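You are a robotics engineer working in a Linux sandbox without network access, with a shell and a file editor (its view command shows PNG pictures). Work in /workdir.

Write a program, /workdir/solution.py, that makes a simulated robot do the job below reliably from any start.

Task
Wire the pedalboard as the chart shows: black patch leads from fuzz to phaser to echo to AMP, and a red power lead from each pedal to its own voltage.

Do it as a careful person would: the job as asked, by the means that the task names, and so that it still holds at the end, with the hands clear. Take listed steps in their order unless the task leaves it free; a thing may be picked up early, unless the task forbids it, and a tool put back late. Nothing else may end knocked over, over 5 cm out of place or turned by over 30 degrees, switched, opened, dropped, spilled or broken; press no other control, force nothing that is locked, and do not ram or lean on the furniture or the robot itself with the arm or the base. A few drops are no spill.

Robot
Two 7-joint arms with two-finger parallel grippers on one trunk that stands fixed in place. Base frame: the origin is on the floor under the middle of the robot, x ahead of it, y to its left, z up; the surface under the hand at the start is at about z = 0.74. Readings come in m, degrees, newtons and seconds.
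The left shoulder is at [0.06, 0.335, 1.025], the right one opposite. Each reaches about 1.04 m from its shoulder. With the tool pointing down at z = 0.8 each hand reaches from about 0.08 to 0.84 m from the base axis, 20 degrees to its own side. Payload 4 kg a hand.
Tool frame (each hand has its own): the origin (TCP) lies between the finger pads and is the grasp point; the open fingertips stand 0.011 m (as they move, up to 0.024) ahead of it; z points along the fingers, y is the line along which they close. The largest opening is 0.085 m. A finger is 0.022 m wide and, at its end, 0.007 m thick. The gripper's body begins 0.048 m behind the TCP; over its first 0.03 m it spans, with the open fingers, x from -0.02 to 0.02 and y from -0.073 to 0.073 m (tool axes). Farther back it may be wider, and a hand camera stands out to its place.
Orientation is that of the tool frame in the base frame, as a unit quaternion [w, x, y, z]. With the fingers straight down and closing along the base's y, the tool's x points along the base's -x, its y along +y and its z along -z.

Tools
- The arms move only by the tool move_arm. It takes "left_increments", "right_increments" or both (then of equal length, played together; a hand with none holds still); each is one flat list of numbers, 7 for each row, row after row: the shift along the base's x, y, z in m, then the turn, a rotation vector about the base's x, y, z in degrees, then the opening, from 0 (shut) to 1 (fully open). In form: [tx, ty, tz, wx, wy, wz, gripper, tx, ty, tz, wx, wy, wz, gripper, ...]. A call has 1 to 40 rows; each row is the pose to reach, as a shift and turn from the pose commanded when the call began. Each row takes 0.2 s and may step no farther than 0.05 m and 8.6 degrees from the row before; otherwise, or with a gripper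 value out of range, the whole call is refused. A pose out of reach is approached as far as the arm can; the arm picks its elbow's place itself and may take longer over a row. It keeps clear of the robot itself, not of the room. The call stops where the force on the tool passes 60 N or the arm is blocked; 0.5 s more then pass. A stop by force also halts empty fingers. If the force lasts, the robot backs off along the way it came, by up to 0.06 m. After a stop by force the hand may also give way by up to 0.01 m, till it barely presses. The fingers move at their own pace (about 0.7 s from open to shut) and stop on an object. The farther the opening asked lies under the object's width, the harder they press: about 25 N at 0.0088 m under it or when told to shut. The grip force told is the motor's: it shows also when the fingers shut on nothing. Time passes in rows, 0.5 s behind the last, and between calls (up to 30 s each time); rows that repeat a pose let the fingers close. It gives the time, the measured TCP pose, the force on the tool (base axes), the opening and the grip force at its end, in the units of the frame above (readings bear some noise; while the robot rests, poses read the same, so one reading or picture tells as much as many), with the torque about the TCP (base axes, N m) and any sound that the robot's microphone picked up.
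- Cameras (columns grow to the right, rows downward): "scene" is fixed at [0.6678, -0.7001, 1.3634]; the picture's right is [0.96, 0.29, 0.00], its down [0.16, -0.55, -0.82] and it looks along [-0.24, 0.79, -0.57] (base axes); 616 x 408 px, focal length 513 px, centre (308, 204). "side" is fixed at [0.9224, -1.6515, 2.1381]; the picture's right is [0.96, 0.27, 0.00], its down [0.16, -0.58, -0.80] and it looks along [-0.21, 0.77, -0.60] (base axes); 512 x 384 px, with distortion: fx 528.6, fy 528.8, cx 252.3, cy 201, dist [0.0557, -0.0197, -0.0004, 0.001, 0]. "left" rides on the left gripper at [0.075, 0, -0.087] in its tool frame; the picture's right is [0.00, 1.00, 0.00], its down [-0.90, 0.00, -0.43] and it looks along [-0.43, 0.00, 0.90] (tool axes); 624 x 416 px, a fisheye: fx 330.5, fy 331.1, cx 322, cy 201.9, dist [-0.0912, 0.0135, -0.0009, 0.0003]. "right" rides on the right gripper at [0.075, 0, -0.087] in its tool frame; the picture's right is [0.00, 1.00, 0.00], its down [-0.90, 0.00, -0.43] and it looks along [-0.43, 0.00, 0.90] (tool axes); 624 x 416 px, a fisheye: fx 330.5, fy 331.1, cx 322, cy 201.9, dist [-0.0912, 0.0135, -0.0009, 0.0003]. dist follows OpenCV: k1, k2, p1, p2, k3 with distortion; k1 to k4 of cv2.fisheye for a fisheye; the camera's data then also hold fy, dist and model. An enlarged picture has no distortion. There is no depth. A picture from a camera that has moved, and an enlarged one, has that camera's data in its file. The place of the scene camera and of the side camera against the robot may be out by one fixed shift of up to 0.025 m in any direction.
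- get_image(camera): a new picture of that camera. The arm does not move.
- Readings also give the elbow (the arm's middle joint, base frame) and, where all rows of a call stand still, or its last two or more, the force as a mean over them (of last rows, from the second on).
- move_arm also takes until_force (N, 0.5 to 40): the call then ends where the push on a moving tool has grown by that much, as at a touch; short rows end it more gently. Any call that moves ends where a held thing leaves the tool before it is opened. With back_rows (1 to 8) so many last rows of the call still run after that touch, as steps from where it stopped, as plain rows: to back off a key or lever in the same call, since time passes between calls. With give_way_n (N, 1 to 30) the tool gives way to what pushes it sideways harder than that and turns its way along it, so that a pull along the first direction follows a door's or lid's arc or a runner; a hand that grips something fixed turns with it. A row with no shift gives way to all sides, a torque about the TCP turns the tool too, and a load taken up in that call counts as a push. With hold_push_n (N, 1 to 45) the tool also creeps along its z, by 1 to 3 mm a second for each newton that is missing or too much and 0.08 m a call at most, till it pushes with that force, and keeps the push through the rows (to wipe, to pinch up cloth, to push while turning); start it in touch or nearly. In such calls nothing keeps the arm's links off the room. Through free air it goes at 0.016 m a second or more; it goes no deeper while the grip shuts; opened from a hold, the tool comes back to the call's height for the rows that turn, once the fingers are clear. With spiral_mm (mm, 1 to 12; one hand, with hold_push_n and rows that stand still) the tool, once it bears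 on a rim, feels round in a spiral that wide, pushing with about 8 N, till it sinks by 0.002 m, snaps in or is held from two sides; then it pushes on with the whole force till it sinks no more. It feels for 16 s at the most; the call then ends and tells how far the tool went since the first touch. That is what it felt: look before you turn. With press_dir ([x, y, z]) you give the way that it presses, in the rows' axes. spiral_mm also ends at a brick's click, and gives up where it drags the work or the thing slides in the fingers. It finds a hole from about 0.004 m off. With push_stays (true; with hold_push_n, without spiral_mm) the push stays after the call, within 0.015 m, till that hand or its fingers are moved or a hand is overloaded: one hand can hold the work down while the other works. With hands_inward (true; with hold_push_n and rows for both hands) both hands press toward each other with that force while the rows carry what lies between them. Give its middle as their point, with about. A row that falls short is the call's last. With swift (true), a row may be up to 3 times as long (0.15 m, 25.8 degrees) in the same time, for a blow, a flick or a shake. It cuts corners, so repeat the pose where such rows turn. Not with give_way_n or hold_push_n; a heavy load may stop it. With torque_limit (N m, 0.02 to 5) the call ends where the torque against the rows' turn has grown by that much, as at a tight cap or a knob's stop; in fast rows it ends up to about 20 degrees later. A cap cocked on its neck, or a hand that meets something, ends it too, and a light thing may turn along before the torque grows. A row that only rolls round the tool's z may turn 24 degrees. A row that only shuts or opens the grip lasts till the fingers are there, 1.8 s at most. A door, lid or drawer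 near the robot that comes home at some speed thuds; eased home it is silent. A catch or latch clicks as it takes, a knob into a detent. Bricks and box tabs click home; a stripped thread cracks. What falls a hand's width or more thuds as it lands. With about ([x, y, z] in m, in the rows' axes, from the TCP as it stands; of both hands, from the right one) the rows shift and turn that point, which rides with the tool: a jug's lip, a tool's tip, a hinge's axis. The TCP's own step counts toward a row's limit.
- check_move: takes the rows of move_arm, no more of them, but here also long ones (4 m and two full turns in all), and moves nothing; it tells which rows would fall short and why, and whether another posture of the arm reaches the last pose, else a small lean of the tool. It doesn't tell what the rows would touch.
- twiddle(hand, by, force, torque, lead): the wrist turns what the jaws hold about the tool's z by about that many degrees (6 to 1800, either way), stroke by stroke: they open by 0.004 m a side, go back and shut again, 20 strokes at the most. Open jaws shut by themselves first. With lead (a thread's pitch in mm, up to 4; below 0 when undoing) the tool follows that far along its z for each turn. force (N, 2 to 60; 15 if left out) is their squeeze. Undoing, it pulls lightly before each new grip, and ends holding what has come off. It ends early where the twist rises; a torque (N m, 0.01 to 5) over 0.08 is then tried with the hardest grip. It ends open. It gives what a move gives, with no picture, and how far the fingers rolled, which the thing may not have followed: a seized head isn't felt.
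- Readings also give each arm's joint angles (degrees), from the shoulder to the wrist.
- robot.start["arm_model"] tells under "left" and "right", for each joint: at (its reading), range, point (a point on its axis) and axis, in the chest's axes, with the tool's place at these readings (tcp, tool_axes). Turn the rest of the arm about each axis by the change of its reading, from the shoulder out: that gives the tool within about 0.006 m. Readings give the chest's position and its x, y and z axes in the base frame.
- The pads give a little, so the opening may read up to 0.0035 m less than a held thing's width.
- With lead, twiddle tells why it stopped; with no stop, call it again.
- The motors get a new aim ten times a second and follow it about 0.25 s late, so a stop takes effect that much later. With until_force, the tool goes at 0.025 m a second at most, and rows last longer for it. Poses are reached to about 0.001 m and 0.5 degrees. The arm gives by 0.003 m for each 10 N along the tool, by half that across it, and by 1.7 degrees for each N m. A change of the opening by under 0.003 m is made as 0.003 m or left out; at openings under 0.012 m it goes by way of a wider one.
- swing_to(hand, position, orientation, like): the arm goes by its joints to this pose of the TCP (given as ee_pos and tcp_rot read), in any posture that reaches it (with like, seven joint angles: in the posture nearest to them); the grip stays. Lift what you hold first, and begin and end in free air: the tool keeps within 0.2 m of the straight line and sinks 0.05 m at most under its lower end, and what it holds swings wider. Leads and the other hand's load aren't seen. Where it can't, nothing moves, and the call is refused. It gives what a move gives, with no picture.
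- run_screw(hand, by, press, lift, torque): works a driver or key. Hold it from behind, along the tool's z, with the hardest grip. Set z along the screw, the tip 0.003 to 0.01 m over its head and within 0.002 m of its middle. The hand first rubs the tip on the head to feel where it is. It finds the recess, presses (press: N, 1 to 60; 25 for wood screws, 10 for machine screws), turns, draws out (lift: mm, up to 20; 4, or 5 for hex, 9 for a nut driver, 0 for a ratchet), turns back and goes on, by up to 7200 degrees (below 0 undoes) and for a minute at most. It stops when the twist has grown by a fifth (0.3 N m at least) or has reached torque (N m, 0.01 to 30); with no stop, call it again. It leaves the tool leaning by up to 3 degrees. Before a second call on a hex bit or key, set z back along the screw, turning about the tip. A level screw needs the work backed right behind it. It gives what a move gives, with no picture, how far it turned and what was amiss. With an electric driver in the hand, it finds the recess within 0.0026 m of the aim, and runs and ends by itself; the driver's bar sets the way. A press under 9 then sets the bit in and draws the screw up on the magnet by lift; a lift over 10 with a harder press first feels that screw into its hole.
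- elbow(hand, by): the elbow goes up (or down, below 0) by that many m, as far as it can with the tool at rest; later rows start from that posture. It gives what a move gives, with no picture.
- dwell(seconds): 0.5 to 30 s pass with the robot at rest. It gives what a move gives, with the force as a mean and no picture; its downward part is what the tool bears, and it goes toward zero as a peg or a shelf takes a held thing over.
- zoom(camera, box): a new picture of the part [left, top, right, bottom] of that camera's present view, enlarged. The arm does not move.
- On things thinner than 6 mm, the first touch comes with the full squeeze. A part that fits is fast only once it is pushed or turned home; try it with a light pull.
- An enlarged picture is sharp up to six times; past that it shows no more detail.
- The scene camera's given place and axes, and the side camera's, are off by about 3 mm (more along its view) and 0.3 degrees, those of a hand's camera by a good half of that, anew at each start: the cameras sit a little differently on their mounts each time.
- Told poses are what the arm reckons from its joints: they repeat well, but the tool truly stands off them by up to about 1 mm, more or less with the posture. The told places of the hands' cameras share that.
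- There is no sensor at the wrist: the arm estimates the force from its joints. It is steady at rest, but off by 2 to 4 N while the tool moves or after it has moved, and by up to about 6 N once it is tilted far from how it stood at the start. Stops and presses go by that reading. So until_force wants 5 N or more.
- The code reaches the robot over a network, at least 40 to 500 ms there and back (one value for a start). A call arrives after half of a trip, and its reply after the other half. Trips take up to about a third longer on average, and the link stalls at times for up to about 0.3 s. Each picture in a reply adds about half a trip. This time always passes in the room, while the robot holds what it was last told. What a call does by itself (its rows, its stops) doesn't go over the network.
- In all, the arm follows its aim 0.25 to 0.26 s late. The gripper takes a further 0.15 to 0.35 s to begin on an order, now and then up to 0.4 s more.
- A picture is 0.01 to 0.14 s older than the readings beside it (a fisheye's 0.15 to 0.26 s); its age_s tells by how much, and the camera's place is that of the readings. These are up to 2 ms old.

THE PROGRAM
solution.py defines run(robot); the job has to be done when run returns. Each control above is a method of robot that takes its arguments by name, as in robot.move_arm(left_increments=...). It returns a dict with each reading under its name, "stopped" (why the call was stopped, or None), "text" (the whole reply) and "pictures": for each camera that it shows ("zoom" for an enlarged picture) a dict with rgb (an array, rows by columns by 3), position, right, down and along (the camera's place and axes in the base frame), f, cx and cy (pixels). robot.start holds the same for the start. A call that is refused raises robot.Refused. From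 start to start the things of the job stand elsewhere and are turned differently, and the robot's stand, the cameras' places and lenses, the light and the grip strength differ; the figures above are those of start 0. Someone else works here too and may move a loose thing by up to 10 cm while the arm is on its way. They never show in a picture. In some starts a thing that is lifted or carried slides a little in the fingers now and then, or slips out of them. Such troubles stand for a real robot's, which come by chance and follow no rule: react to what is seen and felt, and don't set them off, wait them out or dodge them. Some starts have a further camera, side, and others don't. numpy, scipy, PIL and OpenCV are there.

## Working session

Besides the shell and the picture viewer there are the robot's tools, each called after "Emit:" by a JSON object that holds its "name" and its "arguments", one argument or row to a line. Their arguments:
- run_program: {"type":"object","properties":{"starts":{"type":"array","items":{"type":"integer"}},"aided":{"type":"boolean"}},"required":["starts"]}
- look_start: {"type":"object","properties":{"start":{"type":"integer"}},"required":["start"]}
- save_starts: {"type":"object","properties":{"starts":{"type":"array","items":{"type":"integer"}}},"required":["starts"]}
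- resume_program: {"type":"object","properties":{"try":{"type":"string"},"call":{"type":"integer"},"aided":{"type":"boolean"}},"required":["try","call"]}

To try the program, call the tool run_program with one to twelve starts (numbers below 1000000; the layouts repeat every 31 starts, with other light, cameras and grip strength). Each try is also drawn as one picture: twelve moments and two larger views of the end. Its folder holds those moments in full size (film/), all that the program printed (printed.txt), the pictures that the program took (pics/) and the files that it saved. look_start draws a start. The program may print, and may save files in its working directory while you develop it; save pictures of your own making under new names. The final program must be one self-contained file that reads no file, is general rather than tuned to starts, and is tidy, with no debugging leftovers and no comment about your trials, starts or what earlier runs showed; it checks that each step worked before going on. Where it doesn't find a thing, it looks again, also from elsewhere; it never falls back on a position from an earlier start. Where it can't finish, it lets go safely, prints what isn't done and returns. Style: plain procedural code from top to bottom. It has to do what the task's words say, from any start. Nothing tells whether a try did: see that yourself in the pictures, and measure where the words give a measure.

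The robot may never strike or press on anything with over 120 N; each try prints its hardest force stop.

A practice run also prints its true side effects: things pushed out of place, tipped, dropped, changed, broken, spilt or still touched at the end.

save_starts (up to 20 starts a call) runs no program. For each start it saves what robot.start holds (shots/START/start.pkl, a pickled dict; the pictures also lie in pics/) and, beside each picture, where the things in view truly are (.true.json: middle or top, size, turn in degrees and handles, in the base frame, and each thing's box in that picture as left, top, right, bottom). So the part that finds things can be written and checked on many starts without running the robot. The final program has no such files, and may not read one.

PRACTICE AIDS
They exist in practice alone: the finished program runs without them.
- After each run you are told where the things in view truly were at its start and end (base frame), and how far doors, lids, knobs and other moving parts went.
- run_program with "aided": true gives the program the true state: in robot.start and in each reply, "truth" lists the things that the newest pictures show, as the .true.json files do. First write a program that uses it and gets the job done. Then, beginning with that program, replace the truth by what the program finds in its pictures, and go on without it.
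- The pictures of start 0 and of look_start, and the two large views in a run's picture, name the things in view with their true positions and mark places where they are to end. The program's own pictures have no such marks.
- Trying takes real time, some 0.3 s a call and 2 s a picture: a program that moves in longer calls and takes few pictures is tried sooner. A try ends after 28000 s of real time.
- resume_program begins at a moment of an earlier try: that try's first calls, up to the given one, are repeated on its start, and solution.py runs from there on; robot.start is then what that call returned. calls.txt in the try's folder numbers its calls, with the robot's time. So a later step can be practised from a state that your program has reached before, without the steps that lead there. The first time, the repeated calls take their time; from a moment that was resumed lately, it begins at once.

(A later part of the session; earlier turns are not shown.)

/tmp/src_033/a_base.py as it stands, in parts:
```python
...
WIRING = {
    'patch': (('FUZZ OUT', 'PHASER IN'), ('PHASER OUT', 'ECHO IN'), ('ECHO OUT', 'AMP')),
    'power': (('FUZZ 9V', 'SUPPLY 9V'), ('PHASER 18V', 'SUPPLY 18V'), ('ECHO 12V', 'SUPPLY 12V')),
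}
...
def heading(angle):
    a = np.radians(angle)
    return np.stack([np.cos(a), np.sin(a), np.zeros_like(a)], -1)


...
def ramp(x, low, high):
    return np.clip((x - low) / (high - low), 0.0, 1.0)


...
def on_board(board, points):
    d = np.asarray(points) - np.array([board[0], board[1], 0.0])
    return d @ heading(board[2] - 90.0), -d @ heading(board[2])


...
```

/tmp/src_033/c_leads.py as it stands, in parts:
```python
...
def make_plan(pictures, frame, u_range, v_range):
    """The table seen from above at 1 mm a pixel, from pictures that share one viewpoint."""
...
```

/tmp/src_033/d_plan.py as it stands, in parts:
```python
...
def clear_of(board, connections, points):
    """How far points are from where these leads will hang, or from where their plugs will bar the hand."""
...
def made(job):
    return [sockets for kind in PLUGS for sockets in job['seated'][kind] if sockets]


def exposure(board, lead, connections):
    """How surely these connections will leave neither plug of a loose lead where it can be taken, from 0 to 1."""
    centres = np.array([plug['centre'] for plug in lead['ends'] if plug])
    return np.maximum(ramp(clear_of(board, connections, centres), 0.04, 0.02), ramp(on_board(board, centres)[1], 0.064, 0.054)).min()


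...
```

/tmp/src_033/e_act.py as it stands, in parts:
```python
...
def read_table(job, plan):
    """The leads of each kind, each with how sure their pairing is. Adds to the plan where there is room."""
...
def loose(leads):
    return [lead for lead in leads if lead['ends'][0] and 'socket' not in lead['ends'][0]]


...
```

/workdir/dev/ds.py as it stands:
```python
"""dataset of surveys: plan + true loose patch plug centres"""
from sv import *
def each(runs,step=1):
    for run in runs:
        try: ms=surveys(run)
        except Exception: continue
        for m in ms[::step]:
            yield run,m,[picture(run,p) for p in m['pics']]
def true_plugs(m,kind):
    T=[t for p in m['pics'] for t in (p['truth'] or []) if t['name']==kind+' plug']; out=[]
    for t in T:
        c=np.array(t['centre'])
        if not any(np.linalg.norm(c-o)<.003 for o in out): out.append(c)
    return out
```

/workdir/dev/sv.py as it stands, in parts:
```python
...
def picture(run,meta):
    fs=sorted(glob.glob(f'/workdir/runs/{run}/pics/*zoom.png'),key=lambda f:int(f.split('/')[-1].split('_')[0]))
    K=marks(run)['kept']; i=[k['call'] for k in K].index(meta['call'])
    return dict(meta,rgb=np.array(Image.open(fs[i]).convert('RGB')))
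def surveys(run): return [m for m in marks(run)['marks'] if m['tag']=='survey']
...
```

```bash
cd /workdir; sed -n 1,30p runs/034_start1253/log.txt | cut -c1-260; grep -c -i thud runs/03[1-4]*/log.txt; cd dev; python3 sv.py raw 034_start1253 11 52
```

```text
[0] begin
[2] POSTURE left [-16.9, 22.9, -57.3, 68.9, -160.5, -97.8, -35.3]
[3] camera left [-0.      0.0008 -0.    ] 0.5964891
[7] POSTURE right [-16.9, 22.8, -57.1, 69.0, -160.7, -97.7, -35.3]
[8] camera right [-0.     -0.0005 -0.    ] 0.59657484
[12] survey [ 0.4149  0.1653 46.3135] 0.62 38.4
[12] leads [(-16.6, [(190, 199, -96, 0.95), (187, 234, -96, 0.95)]), (-14.6, [(212, 103, -88, 0.88), (213, 138, -90, 0.92)]), (2.2, [(89, 135, -105, 0.52), (87, 166, -97, 0.88)])] 50.0
[12] try right FUZZ OUT [212 103] (8, 0) 0 gap 0.024 retreat 0.0 0.4 (array([250, 129], dtype=int32), -90, 0.0)
[16] close look [1.1 1.1 0. ] 0.0 0.95 0.88
[18] down [0.1 0.2 0.2] [-0.3, 0.6, 0.5] None
[19] gap 0.0127 27.5 [-0.4, 0.5, 0.6]
[21]    ! ['heard: thud']
[23] elbow [-4.1, 39.5, -80.5, 83.7, -124.4, -84.8, -77.0]
[29] carried True 0.0127 [-0.7, 0.0, -1.3] [11.6, 65.7, -76.3, 92.1, -108.2, -71.8, -53.3]
[31] held 2.0 0.0 0.87 0.87 -0.6
[31] socket FUZZ OUT 0.99 [ 0.2 -1.3]
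[33]    push aim 3.0 gone 4.2 F -0.3 [-0.6  1.1] 0.0127 [0. 0. 0.] 
[34]    push aim 6.0 gone 6.4 F -0.5 [-0.9 -0.4] 0.0127 [0. 0. 0.] 
[35]    push aim 9.0 gone 9.4 F 0.4 [-0.3 -0. ] 0.0127 [0. 0. 0.] 
[36]    push aim 12.0 gone 12.4 F 0.1 [ 0.3 -1.3] 0.0127 [0. 0. 0.] 
[37]    push aim 15.0 gone 15.0 F 0.5 [ 0.9 -1.7] 0.0127 [0. 0. 0.] 
[38]    push aim 18.0 gone 17.4 F 4.4 [1.2 1. ] 0.0127 [0. 0. 0.] 
[39]    push aim 20.0 gone 20.5 F 3.7 [ 0.9 -0.4] 0.0127 [0. 0. 0.] 
[40]    push aim 23.0 gone 23.3 F 3.1 [0.6 0.2] 0.0127 [0. 0. 0.] 
[41]    push aim 26.0 gone 24.5 F 7.7 [0.2 1.4] 0.0127 [0. 0. 0.] 
[42]    push aim 28.0 gone 25.8 F 9.2 [-0.2 -0.3] 0.0127 [0. 0. 0.] 
[43]    push aim 30.0 gone 27.9 F 8.6 [-0.4 -0.8] 0.0127 [0. 0. 0.] 
[44]    push aim 32.0 gone 30.3 F 6.6 [ 1.1 -2. ] 0.0127 [0. 0. 0.] 
[45]    push aim 34.0 gone 31.1 F 8.7 [ 0.3 -0.9] 0.0127 [-0.  0. -0.] 
[46]    push aim 36.0 gone 34.5 F 7.1 [ 2.1 -1.4] 0.0127 [-0.  0. -0.] 
runs/031_start35/log.txt:0
runs/031_start38/log.txt:0
runs/031_start41/log.txt:0
runs/031_start45/log.txt:0
runs/032_start45/log.txt:0
runs/033_start33/log.txt:0
runs/033_start36/log.txt:0
runs/033_start39/log.txt:0
runs/033_start40/log.txt:0
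runs/033_start47/log.txt:0
runs/033_start66/log.txt:0
runs/034_start1246/log.txt:0
runs/034_start1251/log.txt:0
runs/034_start1252/log.txt:0
runs/034_start1253/log.txt:1
runs/034_start1255/log.txt:0
runs/034_start1257/log.txt:0
runs/034_start1258/log.txt:0
runs/034_start1259/log.txt:0
runs/034_start1260/log.txt:0
runs/034_start1262/log.txt:0
runs/034_start1263/log.txt:0
runs/034_start1267/log.txt:0
```

View /tmp/a.png

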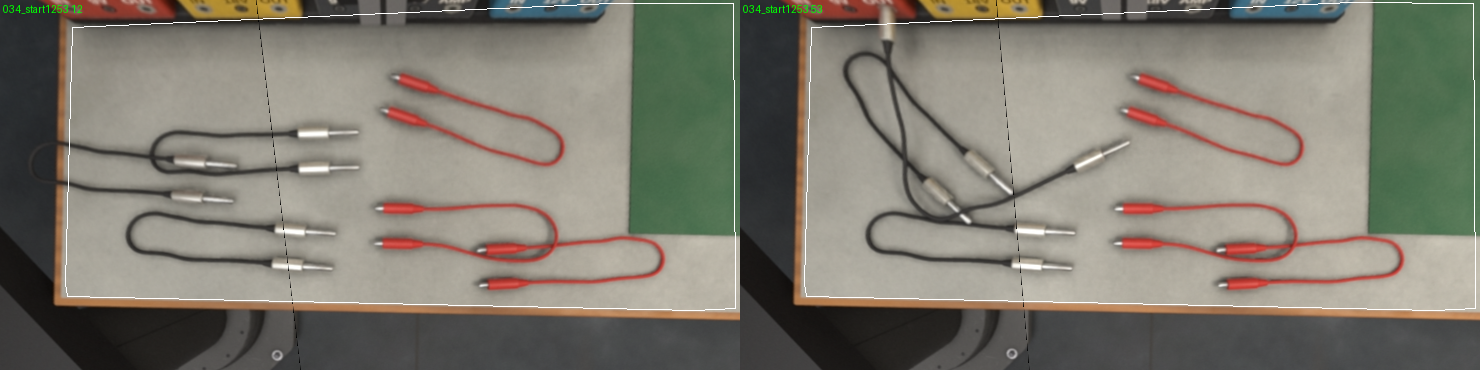

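View /workdir/runs/034_start1253/film.png

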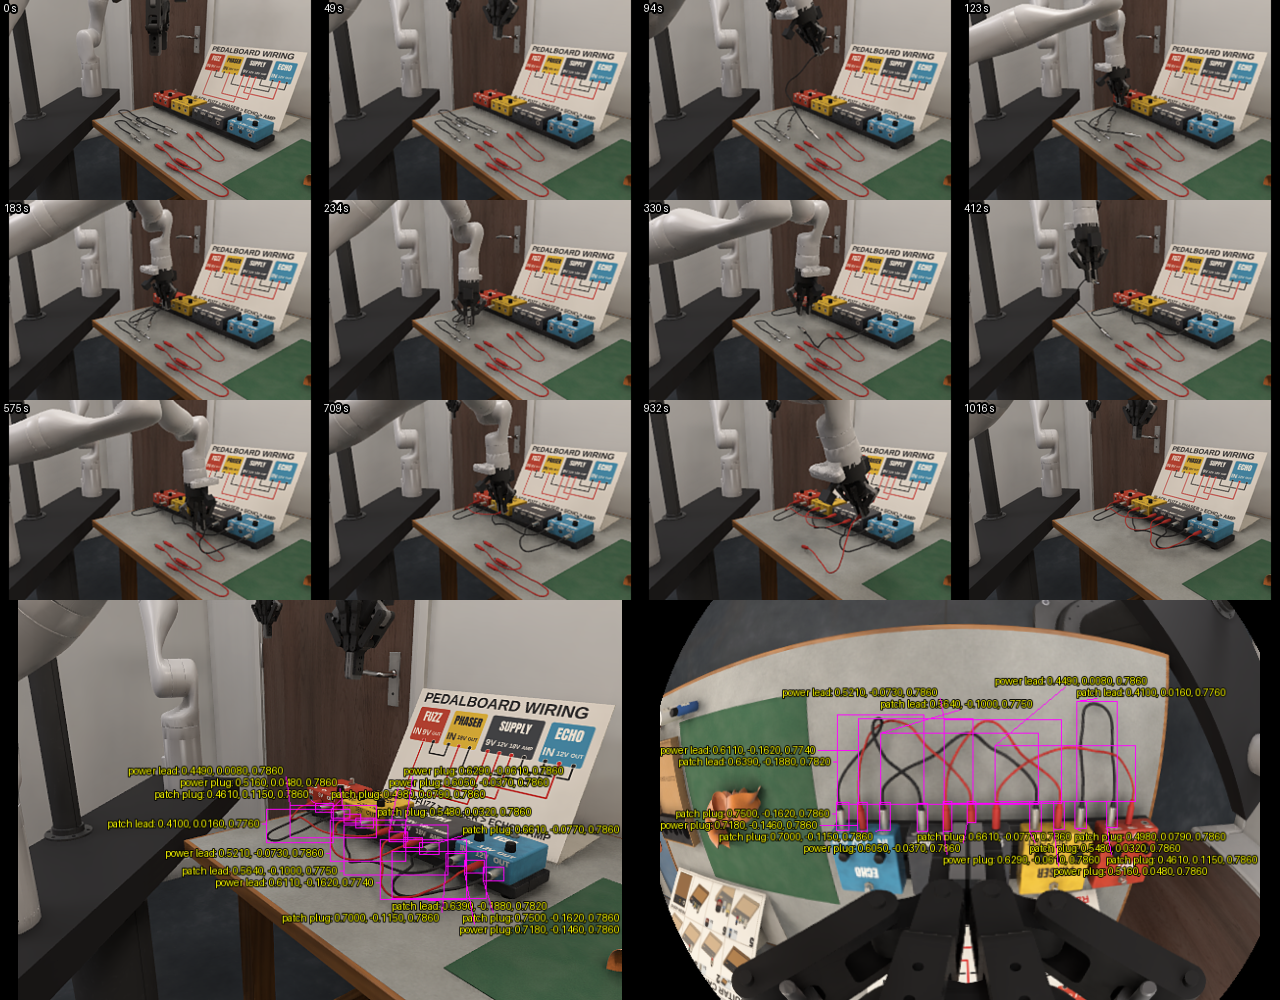

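```bash
cd /workdir/dev; python3 lg.py '034*1260*'; python3 lg.py '034*1252*'; grep -v "push aim" ../runs/034_start1260/log.txt | awk -F'[][]' '$2>=355 && $2<=480' | cut -c1-230 | head -70
```

```text
034_start1260  | 12:FUZZOUT@125,88 | 52:PHASERIN@254,131 | 85:PHASEROUT@167,125 | 127:ECHOIN@299,190 | 168:way@390,177/4>324,205 | 184:ECHOOUT@187,187 | 227:AMP@289,172 | 261:FUZZ9V@310,81 | 290:SUPPLY9V@161,160 | 313:PHASER18V@325,207 | 345:SUPPLY18V@312,179 | 369:shift@242,72/4>276,183(c18) high go!377 go!382 | 386:shift@317,92/60>288,92(c32) | 399:shift@285,85/4>312,170(c18) high go!407 | 416:shift@277,88/4>300,170(c20) high go!424 | 433:N | 436:shift@272,89/4>300,171(c20) high SUSPECT[452] SUSPECT[455] | 455:SUPPLY18V@297,54 r11 | 477:shift@275,121/4>300,172(c18) high | 493:SUPPLY12V@299,169 | 527:ECHO12V@461,193 

034_start1252  | 12:FUZZOUT@212,68 | 54:PHASERIN@225,104 | 87:way@316,147/4>300,181 | 102:ECHOIN@210,190 | 146:PHASEROUT@211,112 | 180:AMP@104,209 | 224:ECHOOUT@485,173 | 260:FUZZ9V@315,70 | 292:SUPPLY9V@196,137 | 316:SUPPLY18V@383,168 UNSURE[347] | 350:PHASER18V@115,122 r36 go!357 go!361 TANGLE[361] FAILED[363] | 367:shift@195,153/50>175,167 | 379:PHASER18V@162,163 | 403:ECHO12V@346,133 | 430:SUPPLY12V@316,181 

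[355] held 0.5 -2.0 0.75 0.76 0.6
[355] socket SUPPLY 18V 0.82 [ 1.  -1.9]
[366] SEATED SUPPLY 18V 871.5
[369] survey [ 0.4493  0.2666 44.6893] 0.35 873.5
[369] leads [(5.8, ['FUZZ 9V', 'SUPPLY 9V']), (3.0, ['PHASER 18V', 'SUPPLY 18V']), (-5.4, [(220, 47, 110, 0.87), (239, 73, 106, 0.62)])] 50.0
[369] SHIFT right [242  72] [152.  15.   0.] 0.004 to [276 183] 106 18.4
[373] close look [-6.1 -0.8  0. ] -1.2 0.9 0.62
[375] down [1.2 1.  3.8] [1.0, 1.7, 7.0] None
[376] gap 0.0099 42.6 [1.8, 3.2, 8.0]
[377] go failed right (array([ 0.5348, -0.0483,  0.8237]), array([151.6,  15. ,   0. ])) [ 0.5323 -0.0498  0.8168] [-3.8, 75.7, -79.2, 69.0, -122.4, -85.5, 89.6] []
[382] go failed right (array([0.5578, 0.0054, 0.94  ]), array([151.5319,  14.7735,   0.1914])) [0.5542 0.006  0.9325] [8.0, 69.1, -81.3, 46.8, -126.4, -99.9, 94.3] []
[386] survey [ 0.4495  0.2694 44.3702] 0.28 922.8
[386] leads [(5.4, ['FUZZ 9V', 'SUPPLY 9V']), (4.6, ['PHASER 18V', 'SUPPLY 18V']), (-13.0, [(261, 108, 94, 0.82), (225, 47, 104, 0.93)])] 50.0
[386] SHIFT right [317  92] [334.  30.   0.] 0.060000000000000005 to [288  92] 120 32.0
[391] down [0.2 0.1 0.6] [0.6, 0.5, 1.5] None
[392] gap 0.0011 43.0 [1.2, 1.4, -0.3]
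[399] survey [ 0.4496  0.2671 44.6912] 0.34 956.0
[399] leads [(6.2, ['FUZZ 9V', 'SUPPLY 9V']), (3.7, ['PHASER 18V', 'SUPPLY 18V']), (8.2, [(281, 86, 102, 0.92), (226, 47, 112, 0.84)])] 50.0
[399] SHIFT right [285  85] [148.   0.   0.] 0.004 to [312 170] 102 17.5
[403] close look [-0.7 -0.3  0. ] -1.0 0.89 0.92
[405] down [-0.   0.4  2. ] [0.7, 1.6, 3.2] None
[406]    ! ['stopped in row 3 (right hand): the held thing left the tool; the commanded pose is now the measured one']
[406] gap 0.0103 42.9 [1.0, 0.0, 1.5]
[407]    ! ["stopped in row 6 (right hand): the force on the tool changed by as much as was asked; the commanded pose now lies on the row's line, as far along as the tool got"]
[407] go failed right (array([ 0.551 , -0.0771,  0.8072]), array([147.6,   0. ,   0. ])) [ 0.5839 -0.0093  0.8222] [7.9, 67.6, -63.5, 64.0, -121.8, -78.1, 84.0] ["stopped in row 6 (right hand): the force on the tool changed by as 
[416] survey [ 0.4497  0.2685 44.5248] 0.34 996.7
[416] leads [(6.6, ['FUZZ 9V', 'SUPPLY 9V']), (4.8, ['PHASER 18V', 'SUPPLY 18V']), (11.0, [(273, 88, 102, 0.93), (228, 46, 113, 0.88)])] 50.0
[416] SHIFT right [277  88] [147.   0.   0.] 0.004 to [300 170] 102 20.0
[420] close look [-0.5  0.   0. ] -0.2 0.91 0.93
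[422] down [ 1.2 -0.3  2. ] [1.4, 1.3, 2.5] None
[423] gap 0.0108 42.7 [-0.9, -0.9, 4.7]
[424]    ! ["stopped in row 6 (right hand): the force on the tool changed by as much as was asked; the commanded pose now lies on the row's line, as far along as the tool got"]
[424] go failed right (array([ 0.5416, -0.0675,  0.8072]), array([146.8,   0. ,   0. ])) [ 0.5743 -0.003   0.8206] [8.3, 67.8, -64.0, 64.7, -121.9, -78.2, 83.7] ["stopped in row 6 (right hand): the force on the tool changed by as 
[433] survey [ 0.4492  0.2692 44.3858] 0.29 1036.6
[433] leads [(6.1, ['FUZZ 9V', 'SUPPLY 9V']), (6.2, ['PHASER 18V', 'SUPPLY 18V']), (3.8, [(229, 46, 114, 0.93), None])] 50.0
[433] NOTHING TO DO
[436] survey [ 0.4498  0.2676 44.6779] 0.34 1044.5
[436] leads [(6.4, ['FUZZ 9V', 'SUPPLY 9V']), (4.8, ['PHASER 18V', 'SUPPLY 18V']), (14.4, [(268, 90, 105, 0.95), (226, 47, 113, 0.79)])] 50.0
[436] SHIFT right [272  89] [150.   0.   0.] 0.004 to [300 171] 105 20.0
[440] close look [-0.8 -0.3  0. ] -1.0 0.82 0.95
[442] down [ 0.3 -0.2  2. ] [2.0, 0.3, 3.5] None
[443] gap 0.0108 42.7 [0.6, -0.9, 4.6]
[444]    ! ['heard: pop']
[452] survey [ 0.4496  0.2684 44.5034] 0.33 1086.3
[452] SUSPECT ['SUPPLY 18V']
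[455] survey [ 0.4491  0.2689 44.3935] 0.29 1088.3
[455] SUSPECT ['SUPPLY 18V']
[455] leads [(6.2, ['FUZZ 9V', 'SUPPLY 9V']), (1.2, ['PHASER 18V', (297, 54, 18, 0.71)]), (-15.6, [(227, 46, 106, 0.93), (278, 156, 135, 0.87)])] 13.1
[455] try right SUPPLY 18V [297  54] (8, 0) 0 gap 0.022 retreat 0.011 0.7 False
[458] close look [ 0.2 -0.8  0. ] 0.6 0.72 0.71
[460] down [ 0.7 -0.4  0.2] [-0.5, 0.9, -0.9] None
[461] gap 0.0108 42.5 [-0.6, 1.2, -0.4]
[462] carried True 0.0108 [-0.6, 1.8, -0.9] [10.4, 59.8, -45.5, 65.3, -137.4, -62.2, -10.1]
[464] held 2.0 0.0 0.91 0.89 1.2
[464] socket SUPPLY 18V 0.79 [ 2.1 -2.9]
[474] SEATED SUPPLY 18V 1128.0
[477] survey [ 0.449   0.2673 44.6683] 0.33 1130.0
[477] leads [(5.9, ['FUZZ 9V', 'SUPPLY 9V']), (5.3, ['PHASER 18V', 'SUPPLY 18V']), (-12.8, [(273, 124, 143, 0.81), (225, 47, 105, 0.88)])] 50.0
[477] SHIFT right [275 121] [-172.    0.    0.] 0.004 to [300 172] 123 17.6
```

```bash
cd /workdir/dev; python3 sv.py raw 034_start1260 12 168 184 261 313 345 369 399
```

```text
(no output)
```

View /tmp/a.png

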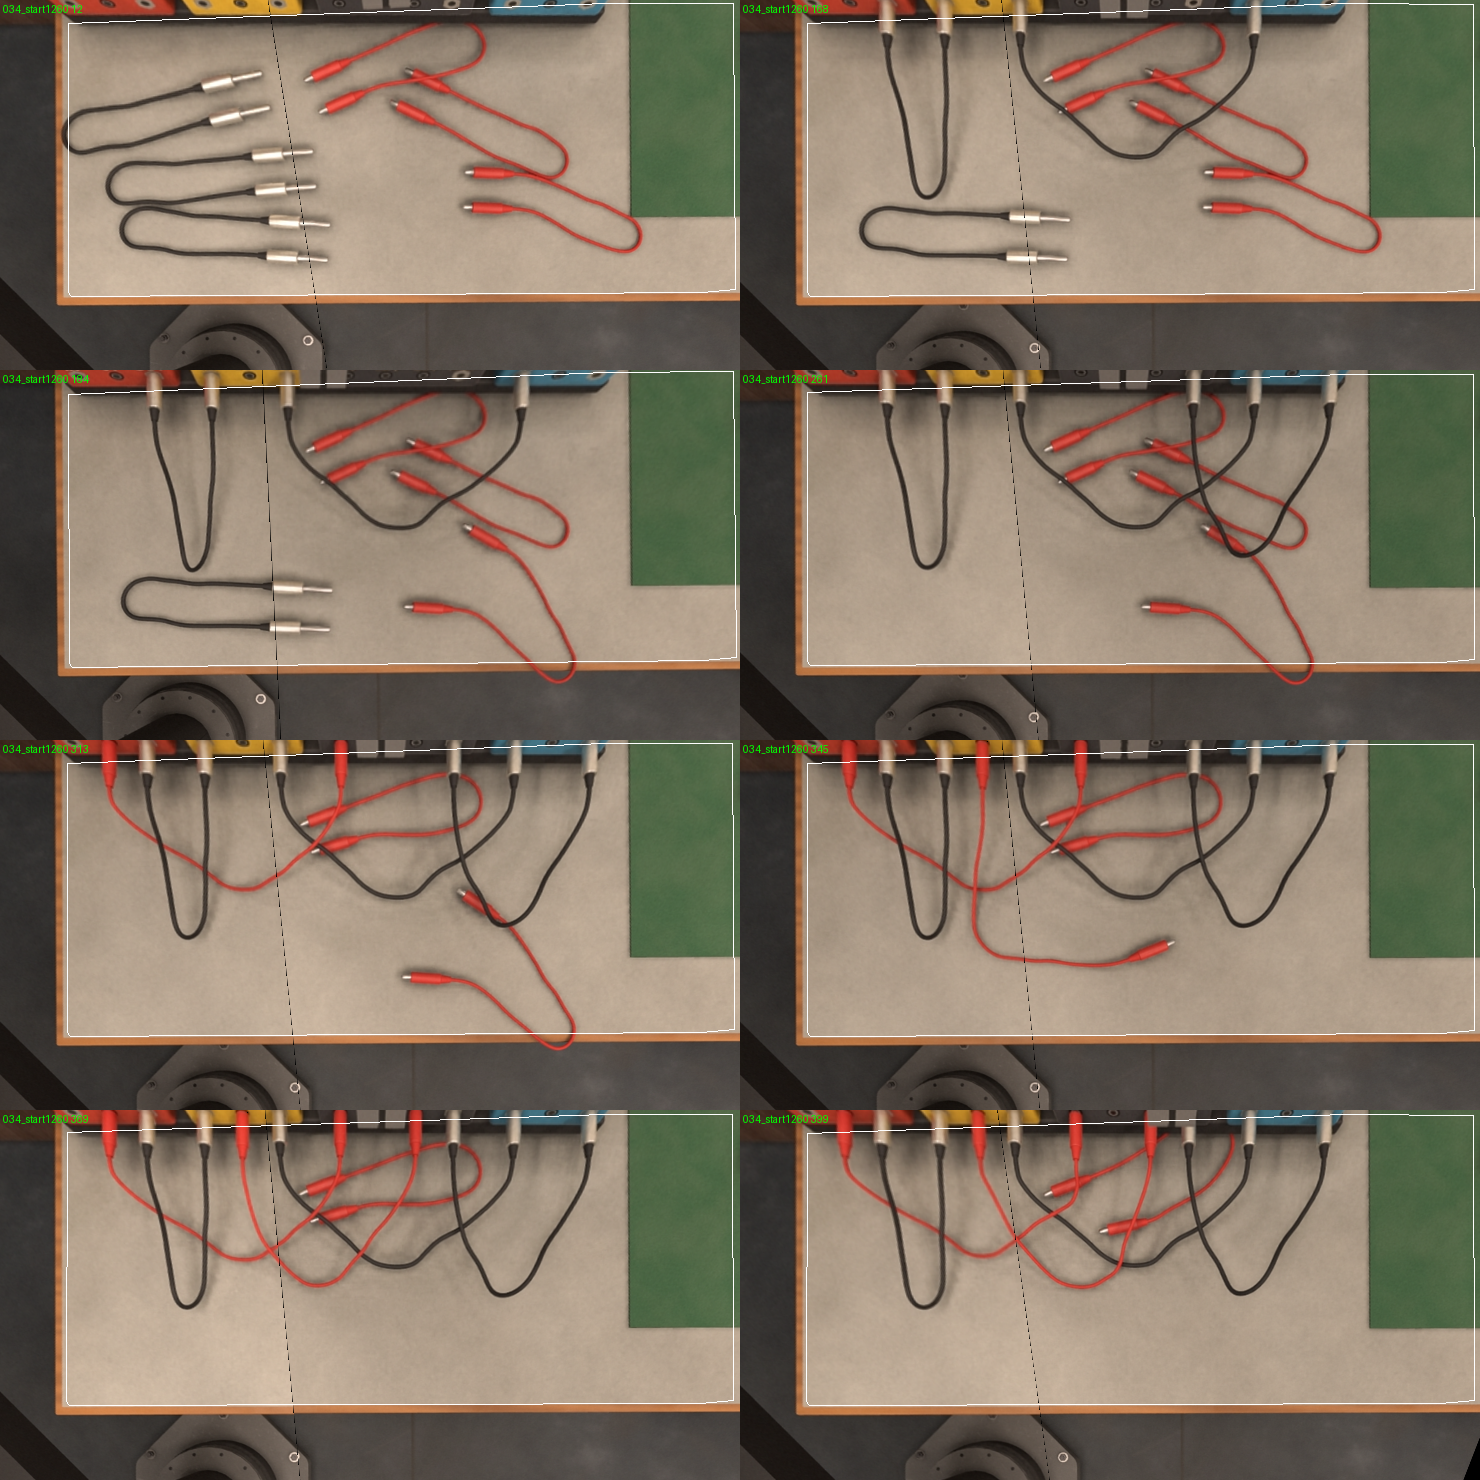

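```bash
cd /workdir/dev; grep -E "leads|WAY|SHIFT|try" ../runs/034_start1260/log.txt | awk -F'[][]' '$2<=345' | cut -c1-300; cat dry.py
```

```text
[12] leads [(-16.5, [(181, 227, -96, 0.99), (184, 192, -96, 0.95)]), (-16.3, [(125, 88, -76, 0.92), (117, 54, -76, 0.92)]), (-15.3, [(170, 160, -87, 0.91), (168, 126, -87, 0.91)])] 50.0
[12] try right FUZZ OUT [125  88] (8, 0) 0 gap 0.024 retreat 0.0 -2.1 (array([270, 129], dtype=int32), -90, 0.0)
[52] leads [(-1.2, ['FUZZ OUT', (254, 131, -74, 0.86)]), (-19.3, [(182, 226, -96, 0.97), (184, 192, -96, 0.95)]), (-14.7, [(171, 159, -82, 0.78), (168, 125, -84, 0.91)])] 26.5
[52] try right PHASER IN [254 131] (8, 0) 0 gap 0.024 retreat 0.0 0.1 False
[85] leads [(8.2, ['FUZZ OUT', 'PHASER IN']), (-19.8, [(184, 192, -96, 0.98), (181, 226, -95, 0.99)]), (-18.6, [(167, 125, -83, 0.92), (170, 161, -87, 0.93)])] 50.0
[85] try right PHASER OUT [167 125] (8, 0) 0 gap 0.024 retreat 0.0 1.3 (array([300, 189], dtype=int32), -90, 0.0)
[127] leads [(10.1, ['FUZZ OUT', 'PHASER IN']), (-3.6, ['PHASER OUT', (299, 190, -82, 0.92)]), (-14.3, [(184, 186, -91, 0.74), (181, 227, -95, 0.98)])] 51.2
[127] try right ECHO IN [299 190] (15, 0) 0 gap 0.024 retreat 0.0 0.6 False
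[168] leads [(9.7, ['FUZZ OUT', 'PHASER IN']), (7.1, ['PHASER OUT', 'ECHO IN']), (-20.1, [(184, 187, -96, 0.96), (181, 227, -95, 0.97)])] 50.0
[168] WAY
[168] SHIFT right [390 177] [132.   0.   0.] 0.004 to [324 205] 87 1.3
[184] leads [(9.4, ['FUZZ OUT', 'PHASER IN']), (6.0, ['PHASER OUT', 'ECHO IN']), (-20.1, [(187, 187, -96, 0.94), (184, 227, -95, 0.98)])] 50.0
[184] try right ECHO OUT [187 187] (15, 0) 0 gap 0.024 retreat 0.0 2.0 (array([269, 170], dtype=int32), 90, 0.0)
[227] leads [(9.9, ['FUZZ OUT', 'PHASER IN']), (6.8, ['PHASER OUT', 'ECHO IN']), (-6.5, ['ECHO OUT', (289, 172, 83, 0.86)])] 50.0
[227] try right AMP [289 172] (8, 0) 0 gap 0.024 retreat 0.0 0.1 False
[261] leads [(-18.5, [(380, 136, 60, 0.81), (324, 207, 86, 1.0)]), (-13.4, [(325, 50, 64, 0.81), (310, 81, 64, 0.97)]), (-14.7, [(226, 41, 113, 0.94), (240, 73, 114, 0.84)])] 50.0
[261] try right FUZZ 9V [310  81] (8, 0) 0 gap 0.022 retreat 0.0 -2.0 (array([170, 169], dtype=int32), -75, 0.0)
[290] leads [(-7.7, ['FUZZ 9V', (161, 160, -59, 0.99)]), (-19.4, [(377, 132, 55, 0.84), (325, 207, 86, 1.0)]), (-10.9, [(238, 73, 104, 0.71), (222, 46, 111, 0.94)])] 57.0
[290] try right SUPPLY 9V [161 160] (8, 0) 0 gap 0.022 retreat 0.0 0.1 False
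[313] leads [(6.2, ['FUZZ 9V', 'SUPPLY 9V']), (-19.4, [(325, 207, 86, 1.0), (377, 133, 57, 0.82)]), (-5.9, [(235, 74, 105, 0.61), (222, 46, 111, 0.86)])] 50.0
[313] try right PHASER 18V [325 207] (8, 0) 0 gap 0.022 retreat 0.0 1.9 (array([340, 179], dtype=int32), -90, 0.0)
[345] leads [(5.8, ['FUZZ 9V', 'SUPPLY 9V']), (-8.2, ['PHASER 18V', (312, 179, -68, 1.0)]), (-6.9, [(222, 46, 111, 0.86), (234, 75, 106, 0.63)])] 39.7
[345] try right SUPPLY 18V [312 179] (8, 0) 0 gap 0.022 retreat 0.0 0.1 False
"""dry run of next_step on stored surveys: dry.py RUN call [RUN call ...]; draws the chosen action"""
from ds import *
S=lib(); ims=[]; lab=[]
np.set_printoptions(suppress=True, precision=3, legacy='1.25')
act={}
S.take_turn=lambda *a:None; S.can_follow=lambda *a:True
S.connect=lambda r,j,g:(act.update(g=g),'home')[1]
S.take=lambda r,g:act.update(g=g)
S.now['clock']=0
S.log=lambda *a:print('  ',*a) if a[0] not in ('leads','SEATED') or 'leads' in sys.argv else None
for a in sys.argv[1:]:
    if 'start' in a: run=a; continue
    if a=='leads': continue
    a,_,att=a.partition(':')
    m=min(surveys(run),key=lambda m:abs(m['call']-int(a))); P=[picture(run,p) for p in m['pics']]; b=m['board']
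    plan=S.make_plan(P,b,(-0.1,0.64),(-0.03,0.34)); job=dict(board=b,table=m['table'],failed=[],seated=m['seated'],earlier=m['earlier'],stuck={},mates=m.get('mates',{}))
    k,i=[(k,i) for k in S.WIRING for i in range(3) if len(m['seated'][k][i])<2][0]
    print(run,m['call'],k,i); t=time.time(); act.clear(); S.next_step(None,job,plan,k,i,int(att or 0)); print('   %.1f s'%(time.time()-t))
    im=draw(S,P,plan); g=act.get('g'); px=lambda X:tuple(int(x) for x in S.plan_pixels(plan,np.array([X]))[::-1,0])
    if g:
        cv2.circle(im,px(g['point'] if 'bed' in g else g['plug']['centre']),7,(255,0,255),2)
        if 'bed' in g: cv2.line(im,px(g['bed']-0.015*S.heading(g['bed_yaw'])),px(g['bed']+0.015*S.heading(g['bed_yaw'])),(0,120,255),9); cv2.line(im,px(g['bed']),px(g['bed']+0.028*S.heading(g['bed_yaw'])),(0,120,255),3)
        if 'landing' in g:
            c,y=g['landing']; cv2.line(im,px(c-0.015*S.heading(y)),px(c+0.015*S.heading(y)),(0,200,0),9); cv2.line(im,px(c),px(c+0.04*S.heading(y)),(0,200,0),3); cv2.line(im,px(c),px(c-0.15*S.heading(y)),(0,200,0),1)
        if 'socket' in g: cv2.circle(im,px(S.place(b,S.SOCKETS[g['socket']],0.01,S.JACK_Z)),6,(0,255,0),2)
    ims.append(im[:330,40:680]); lab.append(f'{run} {m["call"]}')
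mont(ims,3,labels=lab,scale=0.8)
```

```bash
cd /workdir/dev; cat ds.py; python3 lg.py '03[34]*' | cut -c1-420
```

```text
"""dataset of surveys: plan + true loose patch plug centres"""
from sv import *
def each(runs,step=1):
    for run in runs:
        try: ms=surveys(run)
        except Exception: continue
        for m in ms[::step]:
            yield run,m,[picture(run,p) for p in m['pics']]
def true_plugs(m,kind):
    T=[t for p in m['pics'] for t in (p['truth'] or []) if t['name']==kind+' plug']; out=[]
    for t in T:
        c=np.array(t['centre'])
        if not any(np.linalg.norm(c-o)<.003 for o in out): out.append(c)
    return out
033_start33  | 12:FUZZOUT@169,102 | 52:PHASERIN@156,105 | 85:ECHOIN@173,176 | 124:PHASEROUT@203,160 | 156:ECHOOUT@241,261 | 197:AMP@307,216 | 229:SUPPLY9V@272,74 | 261:FUZZ9V@102,206 | 284:PHASER18V@271,177 | 314:SUPPLY18V@285,186 | 338:SUPPLY12V@373,235 | 369:ECHO12V@420,206 

033_start36  | 12:FUZZOUT@148,76 | 54:PHASERIN@183,110 | 88:PHASEROUT@216,148 | 129:ECHOIN@290,132 | 162:way@411,107/4>252,169 | 178:way@351,48/12>280,84(c10) | 194:AMP@111,179 | 239:ECHOOUT@466,134 | 273:FUZZ9V@280,86 | 307:SUPPLY9V@148,196 | 334:SUPPLY18V@244,167 | 369:PHASER18V@221,169 | 395:ECHO12V@323,219 | 425:SUPPLY12V@304,213 

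033_start39  | 12:FUZZOUT@219,89 | 56:PHASERIN@184,101 | 93:ECHOIN@157,173 | 142:PHASEROUT@225,103 | 178:way@387,142/4>480,146 | 195:ECHOOUT@213,218 | 240:AMP@385,170 | 277:FUZZ9V@311,68 | 317:SUPPLY9V@168,126 | 343:PHASER18V@390,208 | 377:SUPPLY18V@228,228 | 407:ECHO12V@485,148 | 442:SUPPLY12V@283,161 

033_start40  | 12:FUZZOUT@164,119 | 55:PHASERIN@182,126 | 87:way@292,145/4>288,193 | 102:ECHOIN@165,179 | 145:PHASEROUT@213,162 | 179:ECHOOUT@134,74 | 236:AMP@263,169 | 269:FUZZ9V@281,196 | 302:SUPPLY9V@226,159 | 327:PHASER18V@302,75 | 360:SUPPLY18V@307,177 | 384:SUPPLY12V@378,241 | 416:ECHO12V@424,197 

033_start47  | 12:FUZZOUT@160,86 | 57:PHASERIN@160,105 | 90:ECHOIN@186,222 | 139:shift@230,104/-29>162,110 | 153:PHASEROUT@170,104 | 186:AMP@95,191 | 234:ECHOOUT@450,125 | 268:FUZZ9V@229,178 | 303:SUPPLY9V@208,189 | 332:PHASER18V@298,88 | 368:shift@356,136/50>217,198 | 382:SUPPLY18V@218,210 | 411:ECHO12V@337,208 | 443:SUPPLY12V@343,185 

033_start66  | 12:PHASERIN@204,66 | 60:FUZZOUT@21,98 | 92:ECHOIN@175,146 | 138:PHASEROUT@257,122 | 173:way@336,59/4>192,133 | 191:AMP@145,217 | 240:ECHOOUT@480,143 | 272:FUZZ9V@202,137 | 310:SUPPLY9V@177,141 | 337:SUPPLY18V@414,207 | 371:PHASER18V@230,161 | 400:shift@294,204/-29>172,176(c10) | 416:ECHO12V@186,176 chk! | 416:ECHO12V@293,167 | 456:SUPPLY12V@348,169 

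034_start1246  | 12:FUZZOUT@170,117 | 58:PHASERIN@178,117 | 95:ECHOIN@213,208 | 138:PHASEROUT@229,175 | 174:AMP@125,223 | 222:ECHOOUT@493,133 | 256:FUZZ9V@300,85 | 290:shift@230,144/40>174,109 | 304:SUPPLY9V@170,105 | 331:PHASER18V@312,172 | 366:SUPPLY18V@294,170 | 392:ECHO12V@386,223 | 424:SUPPLY12V@307,198 

034_start1251  | 12:FUZZOUT@157,80 | 54:PHASERIN@216,146 | 87:ECHOIN@138,155 | 131:PHASEROUT@222,149 | 165:AMP@150,229 | 206:ECHOOUT@219,182 | 240:FUZZ9V@272,85 | 272:SUPPLY9V@212,167 | 297:SUPPLY18V@306,232 | 330:PHASER18V@211,190 | 354:ECHO12V@299,162 | 383:SUPPLY12V@268,153 

034_start1252  | 12:FUZZOUT@212,68 | 54:PHASERIN@225,104 | 87:way@316,147/4>300,181 | 102:ECHOIN@210,190 | 146:PHASEROUT@211,112 | 180:AMP@104,209 | 224:ECHOOUT@485,173 | 260:FUZZ9V@315,70 | 292:SUPPLY9V@196,137 | 316:SUPPLY18V@383,168 UNSURE[347] | 350:PHASER18V@115,122 r36 go!357 go!361 TANGLE[361] FAILED[363] | 367:shift@195,153/50>175,167 | 379:PHASER18V@162,163 | 403:ECHO12V@346,133 | 430:SUPPLY12V@316,181 

034_start1253  | 12:FUZZOUT@212,103 THUD21 | 53:PHASERIN@248,130 | 85:ECHOIN@138,134 | 128:PHASEROUT@213,128 | 162:AMP@187,233 | 205:ECHOOUT@480,163 | 239:FUZZ9V@314,53 | 272:shift@237,142/40>191,193 | 284:SUPPLY9V@273,134 | 308:PHASER18V@298,178 | 339:SUPPLY18V@266,203 | 365:ECHO12V@400,219 | 397:SUPPLY12V@313,198 

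034_start1255  | 12:FUZZOUT@127,93 | 54:PHASERIN@172,97 | 87:way@265,119/4>300,86 | 102:ECHOIN@146,134 | 142:PHASEROUT@225,171 | 175:ECHOOUT@157,212 | 219:AMP@408,98 | 253:FUZZ9V@232,140 | 283:SUPPLY9V@235,164 | 307:PHASER18V@317,142 | 339:SUPPLY18V@284,194 | 364:SUPPLY12V@246,228 | 397:ECHO12V@488,173 

034_start1257  | 12:FUZZOUT@96,93 | 53:PHASERIN@251,161 | 86:ECHOIN@165,160 | 126:PHASEROUT@214,125 | 158:AMP@144,196 | 202:ECHOOUT@474,187 | 237:FUZZ9V@331,155 | 270:SUPPLY9V@166,202 | 296:SUPPLY18V@259,87 r11 | 327:PHASER18V@223,197 | 351:ECHO12V@307,210 | 380:SUPPLY12V@258,167 

034_start1258  | 12:FUZZOUT@127,78 | 58:PHASERIN@142,102 | 93:way@246,86/4>168,108 | 109:PHASEROUT@192,191 | 152:ECHOIN@362,106 | 186:AMP@108,264 chk! | 186:AMP@108,264 chk! | 186:AMP@108,264 chk! | 186:AMP@220,212 | 242:ECHOOUT@437,99 | 275:FUZZ9V@240,43 | 316:SUPPLY9V@186,165 | 343:PHASER18V@341,190 | 381:SUPPLY18V@241,176 | 408:ECHO12V@277,226 | 442:shift@321,149/90>345,162(c16) | 454:SUPPLY12V@344,164 

034_start1259  | 12:FUZZOUT@206,106 | 57:shift@238,154/-29>239,101 | 73:PHASERIN@235,101 | 108:way@347,146/4>252,171 | 124:ECHOIN@175,115 | 168:PHASEROUT@291,120 | 202:way@328,40/4>192,134 | 218:AMP@165,186 | 268:ECHOOUT@452,117 | 300:FUZZ9V@197,155 | 334:shift@49,121/40>57,182(c12) | 348:SUPPLY9V@53,178 | 370:SUPPLY18V@255,170 | 402:PHASER18V@164,187 | 425:shift@343,225/40>483,150 | 440:ECHO12V@487,163 | 473:SUPPLY1

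034_start1260  | 12:FUZZOUT@125,88 | 52:PHASERIN@254,131 | 85:PHASEROUT@167,125 | 127:ECHOIN@299,190 | 168:way@390,177/4>324,205 | 184:ECHOOUT@187,187 | 227:AMP@289,172 | 261:FUZZ9V@310,81 | 290:SUPPLY9V@161,160 | 313:PHASER18V@325,207 | 345:SUPPLY18V@312,179 | 369:shift@242,72/4>276,183(c18) high go!377 go!382 | 386:shift@317,92/60>288,92(c32) | 399:shift@285,85/4>312,170(c18) high go!407 | 416:shift@277,88/4>300,17

034_start1262  | 12:FUZZOUT@160,69 | 55:PHASERIN@198,188 | 90:ECHOIN@163,149 | 133:PHASEROUT@222,131 | 166:way@386,143/4>216,147 | 182:AMP@99,215 | 226:ECHOOUT@457,122 | 261:FUZZ9V@299,88 | 298:SUPPLY9V@175,187 | 327:SUPPLY18V@232,146 | 360:PHASER18V@221,184 | 384:ECHO12V@289,177 | 415:SUPPLY12V@274,163 

034_start1263  | 12:PHASERIN@85,63 | 59:FUZZOUT@23,98 | 92:way@237,107/4>312,171 | 110:PHASEROUT@159,145 | 155:ECHOIN@293,124 | 188:way@345,34/4>192,134 go!198 | 206:AMP@161,214 | 251:ECHOOUT@464,162 | 285:FUZZ9V@307,182 | 321:SUPPLY9V@98,214 | 349:SUPPLY18V@381,209 | 387:PHASER18V@139,200 | 416:shift@294,147/100>400,199 | 435:ECHO12V@405,201 | 472:shift@453,155/70>451,181 | 488:SUPPLY12V@455,192 

034_start1267  | 12:FUZZOUT@175,94 | 58:PHASERIN@235,132 | 94:way@357,96/4>276,85 | 109:ECHOIN@171,188 | 155:PHASEROUT@241,130 | 189:AMP@62,217 | 239:ECHOOUT@462,101 | 272:FUZZ9V@278,85 | 312:SUPPLY9V@198,94 r10 | 338:PHASER18V@313,164 | 374:shift@352,166/50>173,168 | 391:SUPPLY18V@173,171 | 420:ECHO12V@320,237 | 452:SUPPLY12V@324,176 
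```

```bash
cd /workdir/dev; cat > expo.py <<'EOF'
from ds import *
import glob, multiprocessing as mp
def one(run):
    S=lib(); S.log=lambda *a:None; out=[]; seen=set()
    for m in surveys(run):
        un=[(k,i) for k in S.WIRING for i in range(3) if len(m['seated'][k][i])<2]
        if not un: continue
        k,i=un[0]
        if m['seated'][k][i] or (k,i) in seen or (k,i) in (('patch',0),('power',2)): continue
        seen.add((k,i))
        P=[picture(run,p) for p in m['pics']]; b=m['board']
        plan=S.make_plan(P,b,(-0.1,0.64),(-0.03,0.34)); job=dict(board=b,table=m['table'],failed=[],seated=m['seated'],earlier=m['earlier'],stuck={},mates=m.get('mates',{}))
        found=S.read_table(job,plan); row=[]
        for lead in S.loose(found['power'][0]):
            con=S.made(job)+[S.WIRING[k][i]]
            e0,e1=S.exposure(b,lead,S.made(job)),S.exposure(b,lead,con)
            pl=[p for p in lead['ends'] if p]
            c=np.array([p['centre'] for p in pl]); t=np.array([p['centre']+0.022*S.heading(p['yaw']) for p in pl])
            e2=np.max([S.ramp(S.clear_of(b,con,c),.04,.02),S.ramp(S.clear_of(b,con,t),.03,.012),S.ramp(S.on_board(b,c)[1],.064,.054)],0).min()
            if e2>0.2: row.append('%s %.1f>%.1f/%.1f'%(' '.join('%d,%d'%tuple(np.array(S.on_board(b,p['centre']))*1000) for p in pl),e0,e1,e2))
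        if row: out.append('%s%d[%d] '%(k[:2],i,m['call'])+' ; '.join(row))
    return run+' | '+' | '.join(out)
runs=sorted(r.split('/')[-1] for r in glob.glob('../runs/03[34]*'))
with mp.Pool(6) as p:
    for l in p.imap(one,runs): print(l)
EOF
nproc; time python3 expo.py
```

```text
2
033_start33 | po0[229] 266,108 272,74 0.0>0.4/1.0 | po1[284] 272,147 271,177 0.0>0.3/0.5
033_start36 | pa1[88] 405,106 410,74 0.0>0.3/0.8 | pa2[162] 407,107 411,74 0.2>1.0/1.0 | po1[334] 244,167 364,66 0.0>1.0/1.0
033_start39 | pa2[178] 390,177 383,143 0.0>0.7/0.7 ; 311,68 311,103 0.0>0.3/0.3 | po0[277] 311,103 311,68 0.3>0.3/0.3
033_start40 | pa1[87] 293,110 288,144 0.0>1.0/1.0 | po1[327] 306,40 302,75 0.0>1.0/1.0
033_start47 | po1[332] 312,119 298,88 0.0>1.0/1.0
033_start66 | pa1[92] 328,93 332,59 0.0>0.4/0.4 | pa2[173] 332,59 328,93 0.4>0.7/0.7 | po0[272] 202,137 309,144 0.0>0.8/0.8
034_start1246 | 
034_start1251 | pa1[87] 299,163 303,128 0.0>0.3/0.3 | pa2[165] 304,128 299,162 0.4>0.4/0.4 | po0[240] 272,85 273,50 0.0>0.1/0.4 ; 304,129 299,162 0.4>0.4/0.4 | po1[297] 299,162 304,129 0.4>0.4/0.4
034_start1252 | pa1[87] 317,112 312,146 0.0>1.0/1.0 | pa2[180] 314,70 328,38 0.0>0.4/0.4 | po0[260] 315,70 327,38 0.4>0.4/0.4
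034_start1253 | 
034_start1255 | pa1[87] 262,117 241,145 0.0>0.6/0.6 | po1[307] 317,142 265,135 1.0>1.0/1.0
034_start1257 | pa1[86] 330,154 326,119 0.0>0.5/0.5 ; 255,51 259,86 0.0>0.3/0.6 | pa2[158] 259,87 254,52 0.4>0.4/0.7 ; 325,119 330,155 0.5>0.5/0.5 | po0[237] 256,52 260,87 0.3>0.5/0.9 ; 325,120 331,155 0.5>0.5/0.5 | po1[296] 259,87 256,52 0.5>0.5/0.9
034_start1258 | pa1[93] 242,84 253,51 0.0>0.7/0.8 | pa2[186] 240,44 1.0>1.0/1.0 | po0[275] 240,43 147,138 0.0>1.0/1.0
034_start1259 | pa1[108] 346,110 343,145 0.0>0.7/0.7 | pa2[202] 331,75 324,40 0.0>1.0/1.0 | po1[370] 322,105 255,170 0.0>1.0/1.0
034_start1260 | pa1[85] 240,73 225,41 0.0>0.4/1.0 | pa2[168] 387,142 386,177 0.0>0.7/0.7 ; 226,41 241,72 0.3>0.3/0.9 | po0[261] 226,41 240,73 0.4>1.0/1.0 | po1[313] 235,74 222,46 1.0>1.0/1.0
034_start1262 | pa2[166] 368,109 382,144 0.0>1.0/1.0 | po1[327] 232,146 351,116 0.4>1.0/1.0
034_start1263 | pa1[92] 341,34 348,68 0.0>0.3/0.3 ; 228,72 233,107 0.0>0.8/1.0 | pa2[188] 348,66 341,34 0.2>1.0/1.0 | po0[285] 196,135 202,120 0.0>1.0/1.0 | po1[349] 202,117 198,137 0.9>1.0/1.0
034_start1267 | pa1[94] 367,62 354,95 0.0>0.8/0.8 | po0[272] 278,85 347,32 0.0>0.0/0.5
real	3m37.742s
user	7m5.846s
sys	0m4.787s
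```

```bash
cd /workdir/dev; grep -v "push aim" ../runs/034_start1252/log.txt | awk -F'[][]' '$2>=316 && $2<=380' | cut -c1-260; python3 sv.py raw 034_start1252 316 347 350 367
```

```text
[316] survey [ 0.442   0.236  44.4438] 0.77 740.1
[316] leads [(6.7, ['FUZZ 9V', 'SUPPLY 9V']), (-14.9, [(383, 168, 70, 1.0), (372, 202, 73, 0.74)]), (-14.7, [(292, 189, 91, 1.0), (313, 112, 70, 0.75)])] 50.0
[316] try right SUPPLY 18V [383 168] (8, 0) 0 gap 0.022 retreat 0.0 1.9 (array([200, 169], dtype=int32), 90, 0.0)
[319] close look [ 0.9 -0.   0. ] 1.0 0.8 1.0
[321] down [-0.5  0.5  0.2] [0.3, 0.3, -0.4] None
[322] gap 0.0109 40.0 [0.3, 0.2, -0.1]
[326] elbow [-18.9, 39.6, -98.6, 75.3, -127.5, -81.1, -22.8]
[332] carried True 0.0109 [-0.3, -0.7, -0.2] [-0.7, 69.1, -71.9, 70.4, -113.3, -73.5, -20.5]
[334] held 0.5 0.0 0.89 0.85 0.6
[334] socket SUPPLY 18V 0.74 [-0.2 -1. ]
[344] SEATED SUPPLY 18V 831.5
[347] survey [ 0.4419  0.2362 44.3851] 0.77 833.5
[347] leads [(6.2, ['FUZZ 9V', 'SUPPLY 9V']), (19.3, ['SUPPLY 18V', None]), (-15.2, [(345, 133, 54, 0.98), (322, 197, 67, 0.98)])] 26.3
[347] UNSURE
[350] survey [ 0.4419  0.2365 44.4193] 0.44 840.0
[350] leads [(4.6, ['FUZZ 9V', 'SUPPLY 9V']), (9.2, ['SUPPLY 18V', (115, 122, 64, 0.7)]), (-16.5, [(322, 196, 67, 0.96), (346, 133, 54, 0.94)])] 42.4
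[350] try right PHASER 18V [115 122] (29, 5) 0 gap 0.022 retreat 0.036 5.9 False
[353] close look [ 7.  -1.7  0. ] 0.0 0.46 0.7
[355] down [ 0.3 -0.2 -0.2] [1.5, 0.0, 0.7] None
[356] gap 0.0109 40.2 [1.5, -0.2, 0.7]
[357]    ! ["stopped in row 3 (right hand): the force on the tool changed by as much as was asked; the commanded pose now lies on the row's line, as far along as the tool got"]
[357] go failed right (array([0.4726, 0.0418, 0.8327]), array([83.2877, 29.    ,  3.    ])) [0.4547 0.026  0.7713] [-10.5, 87.8, -87.7, 90.3, -111.9, -65.2, 33.4] ["stopped in row 3 (right hand): the force on the tool changed by as much as was asked; the comma
[357] carried False 0.0109 [3.0, 4.9, -1.3] [-10.5, 87.8, -87.7, 90.3, -111.9, -65.2, 33.4]
[361]    ! ["stopped in row 2 (right hand): the force on the tool changed by as much as was asked; the commanded pose now lies on the row's line, as far along as the tool got"]
[361] go failed right (array([0.4559, 0.0245, 0.94  ]), array([109.3291,  28.7594,   4.8513])) [0.4553 0.0207 0.7859] [-11.2, 86.0, -88.0, 90.8, -113.7, -65.5, 33.2] ["stopped in row 2 (right hand): the force on the tool changed by as much as was asked; the co
[361] TANGLE [1.0, 5.1, -1.8] [0.  0.8 0.2] [0.4553 0.0207 0.7859]
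[363] FAILED PHASER 18V 873.9
[367] survey [ 0.4412  0.2354 44.5177] 0.68 878.1
[367] leads [(15.3, ['FUZZ 9V', 'SUPPLY 9V']), (14.4, ['SUPPLY 18V', (150, 137, 70, 0.48)]), (-20.8, [(345, 133, 53, 0.98), (321, 196, 66, 0.99)])] 36.9
[367] SHIFT right [195 153] [112.   0.   0.] 0.05 to [175 167] 40 9.6
[371] down [ 0.6 -0.1  0.6] [1.6, 0.4, 3.1] None
[372] gap 0.0023 40.1 [0.4, 1.7, 3.8]
[379] survey [ 0.4419  0.2361 44.4768] 0.77 910.6
[379] leads [(10.3, ['FUZZ 9V', 'SUPPLY 9V']), (-5.6, ['SUPPLY 18V', (162, 163, 49, 0.82)]), (-8.5, [(318, 196, 69, 0.62), (345, 133, 54, 0.98)])] 46.4
[379] try right PHASER 18V [162 163] (8, 0) 0 gap 0.022 retreat 0.0 0.1 False
```

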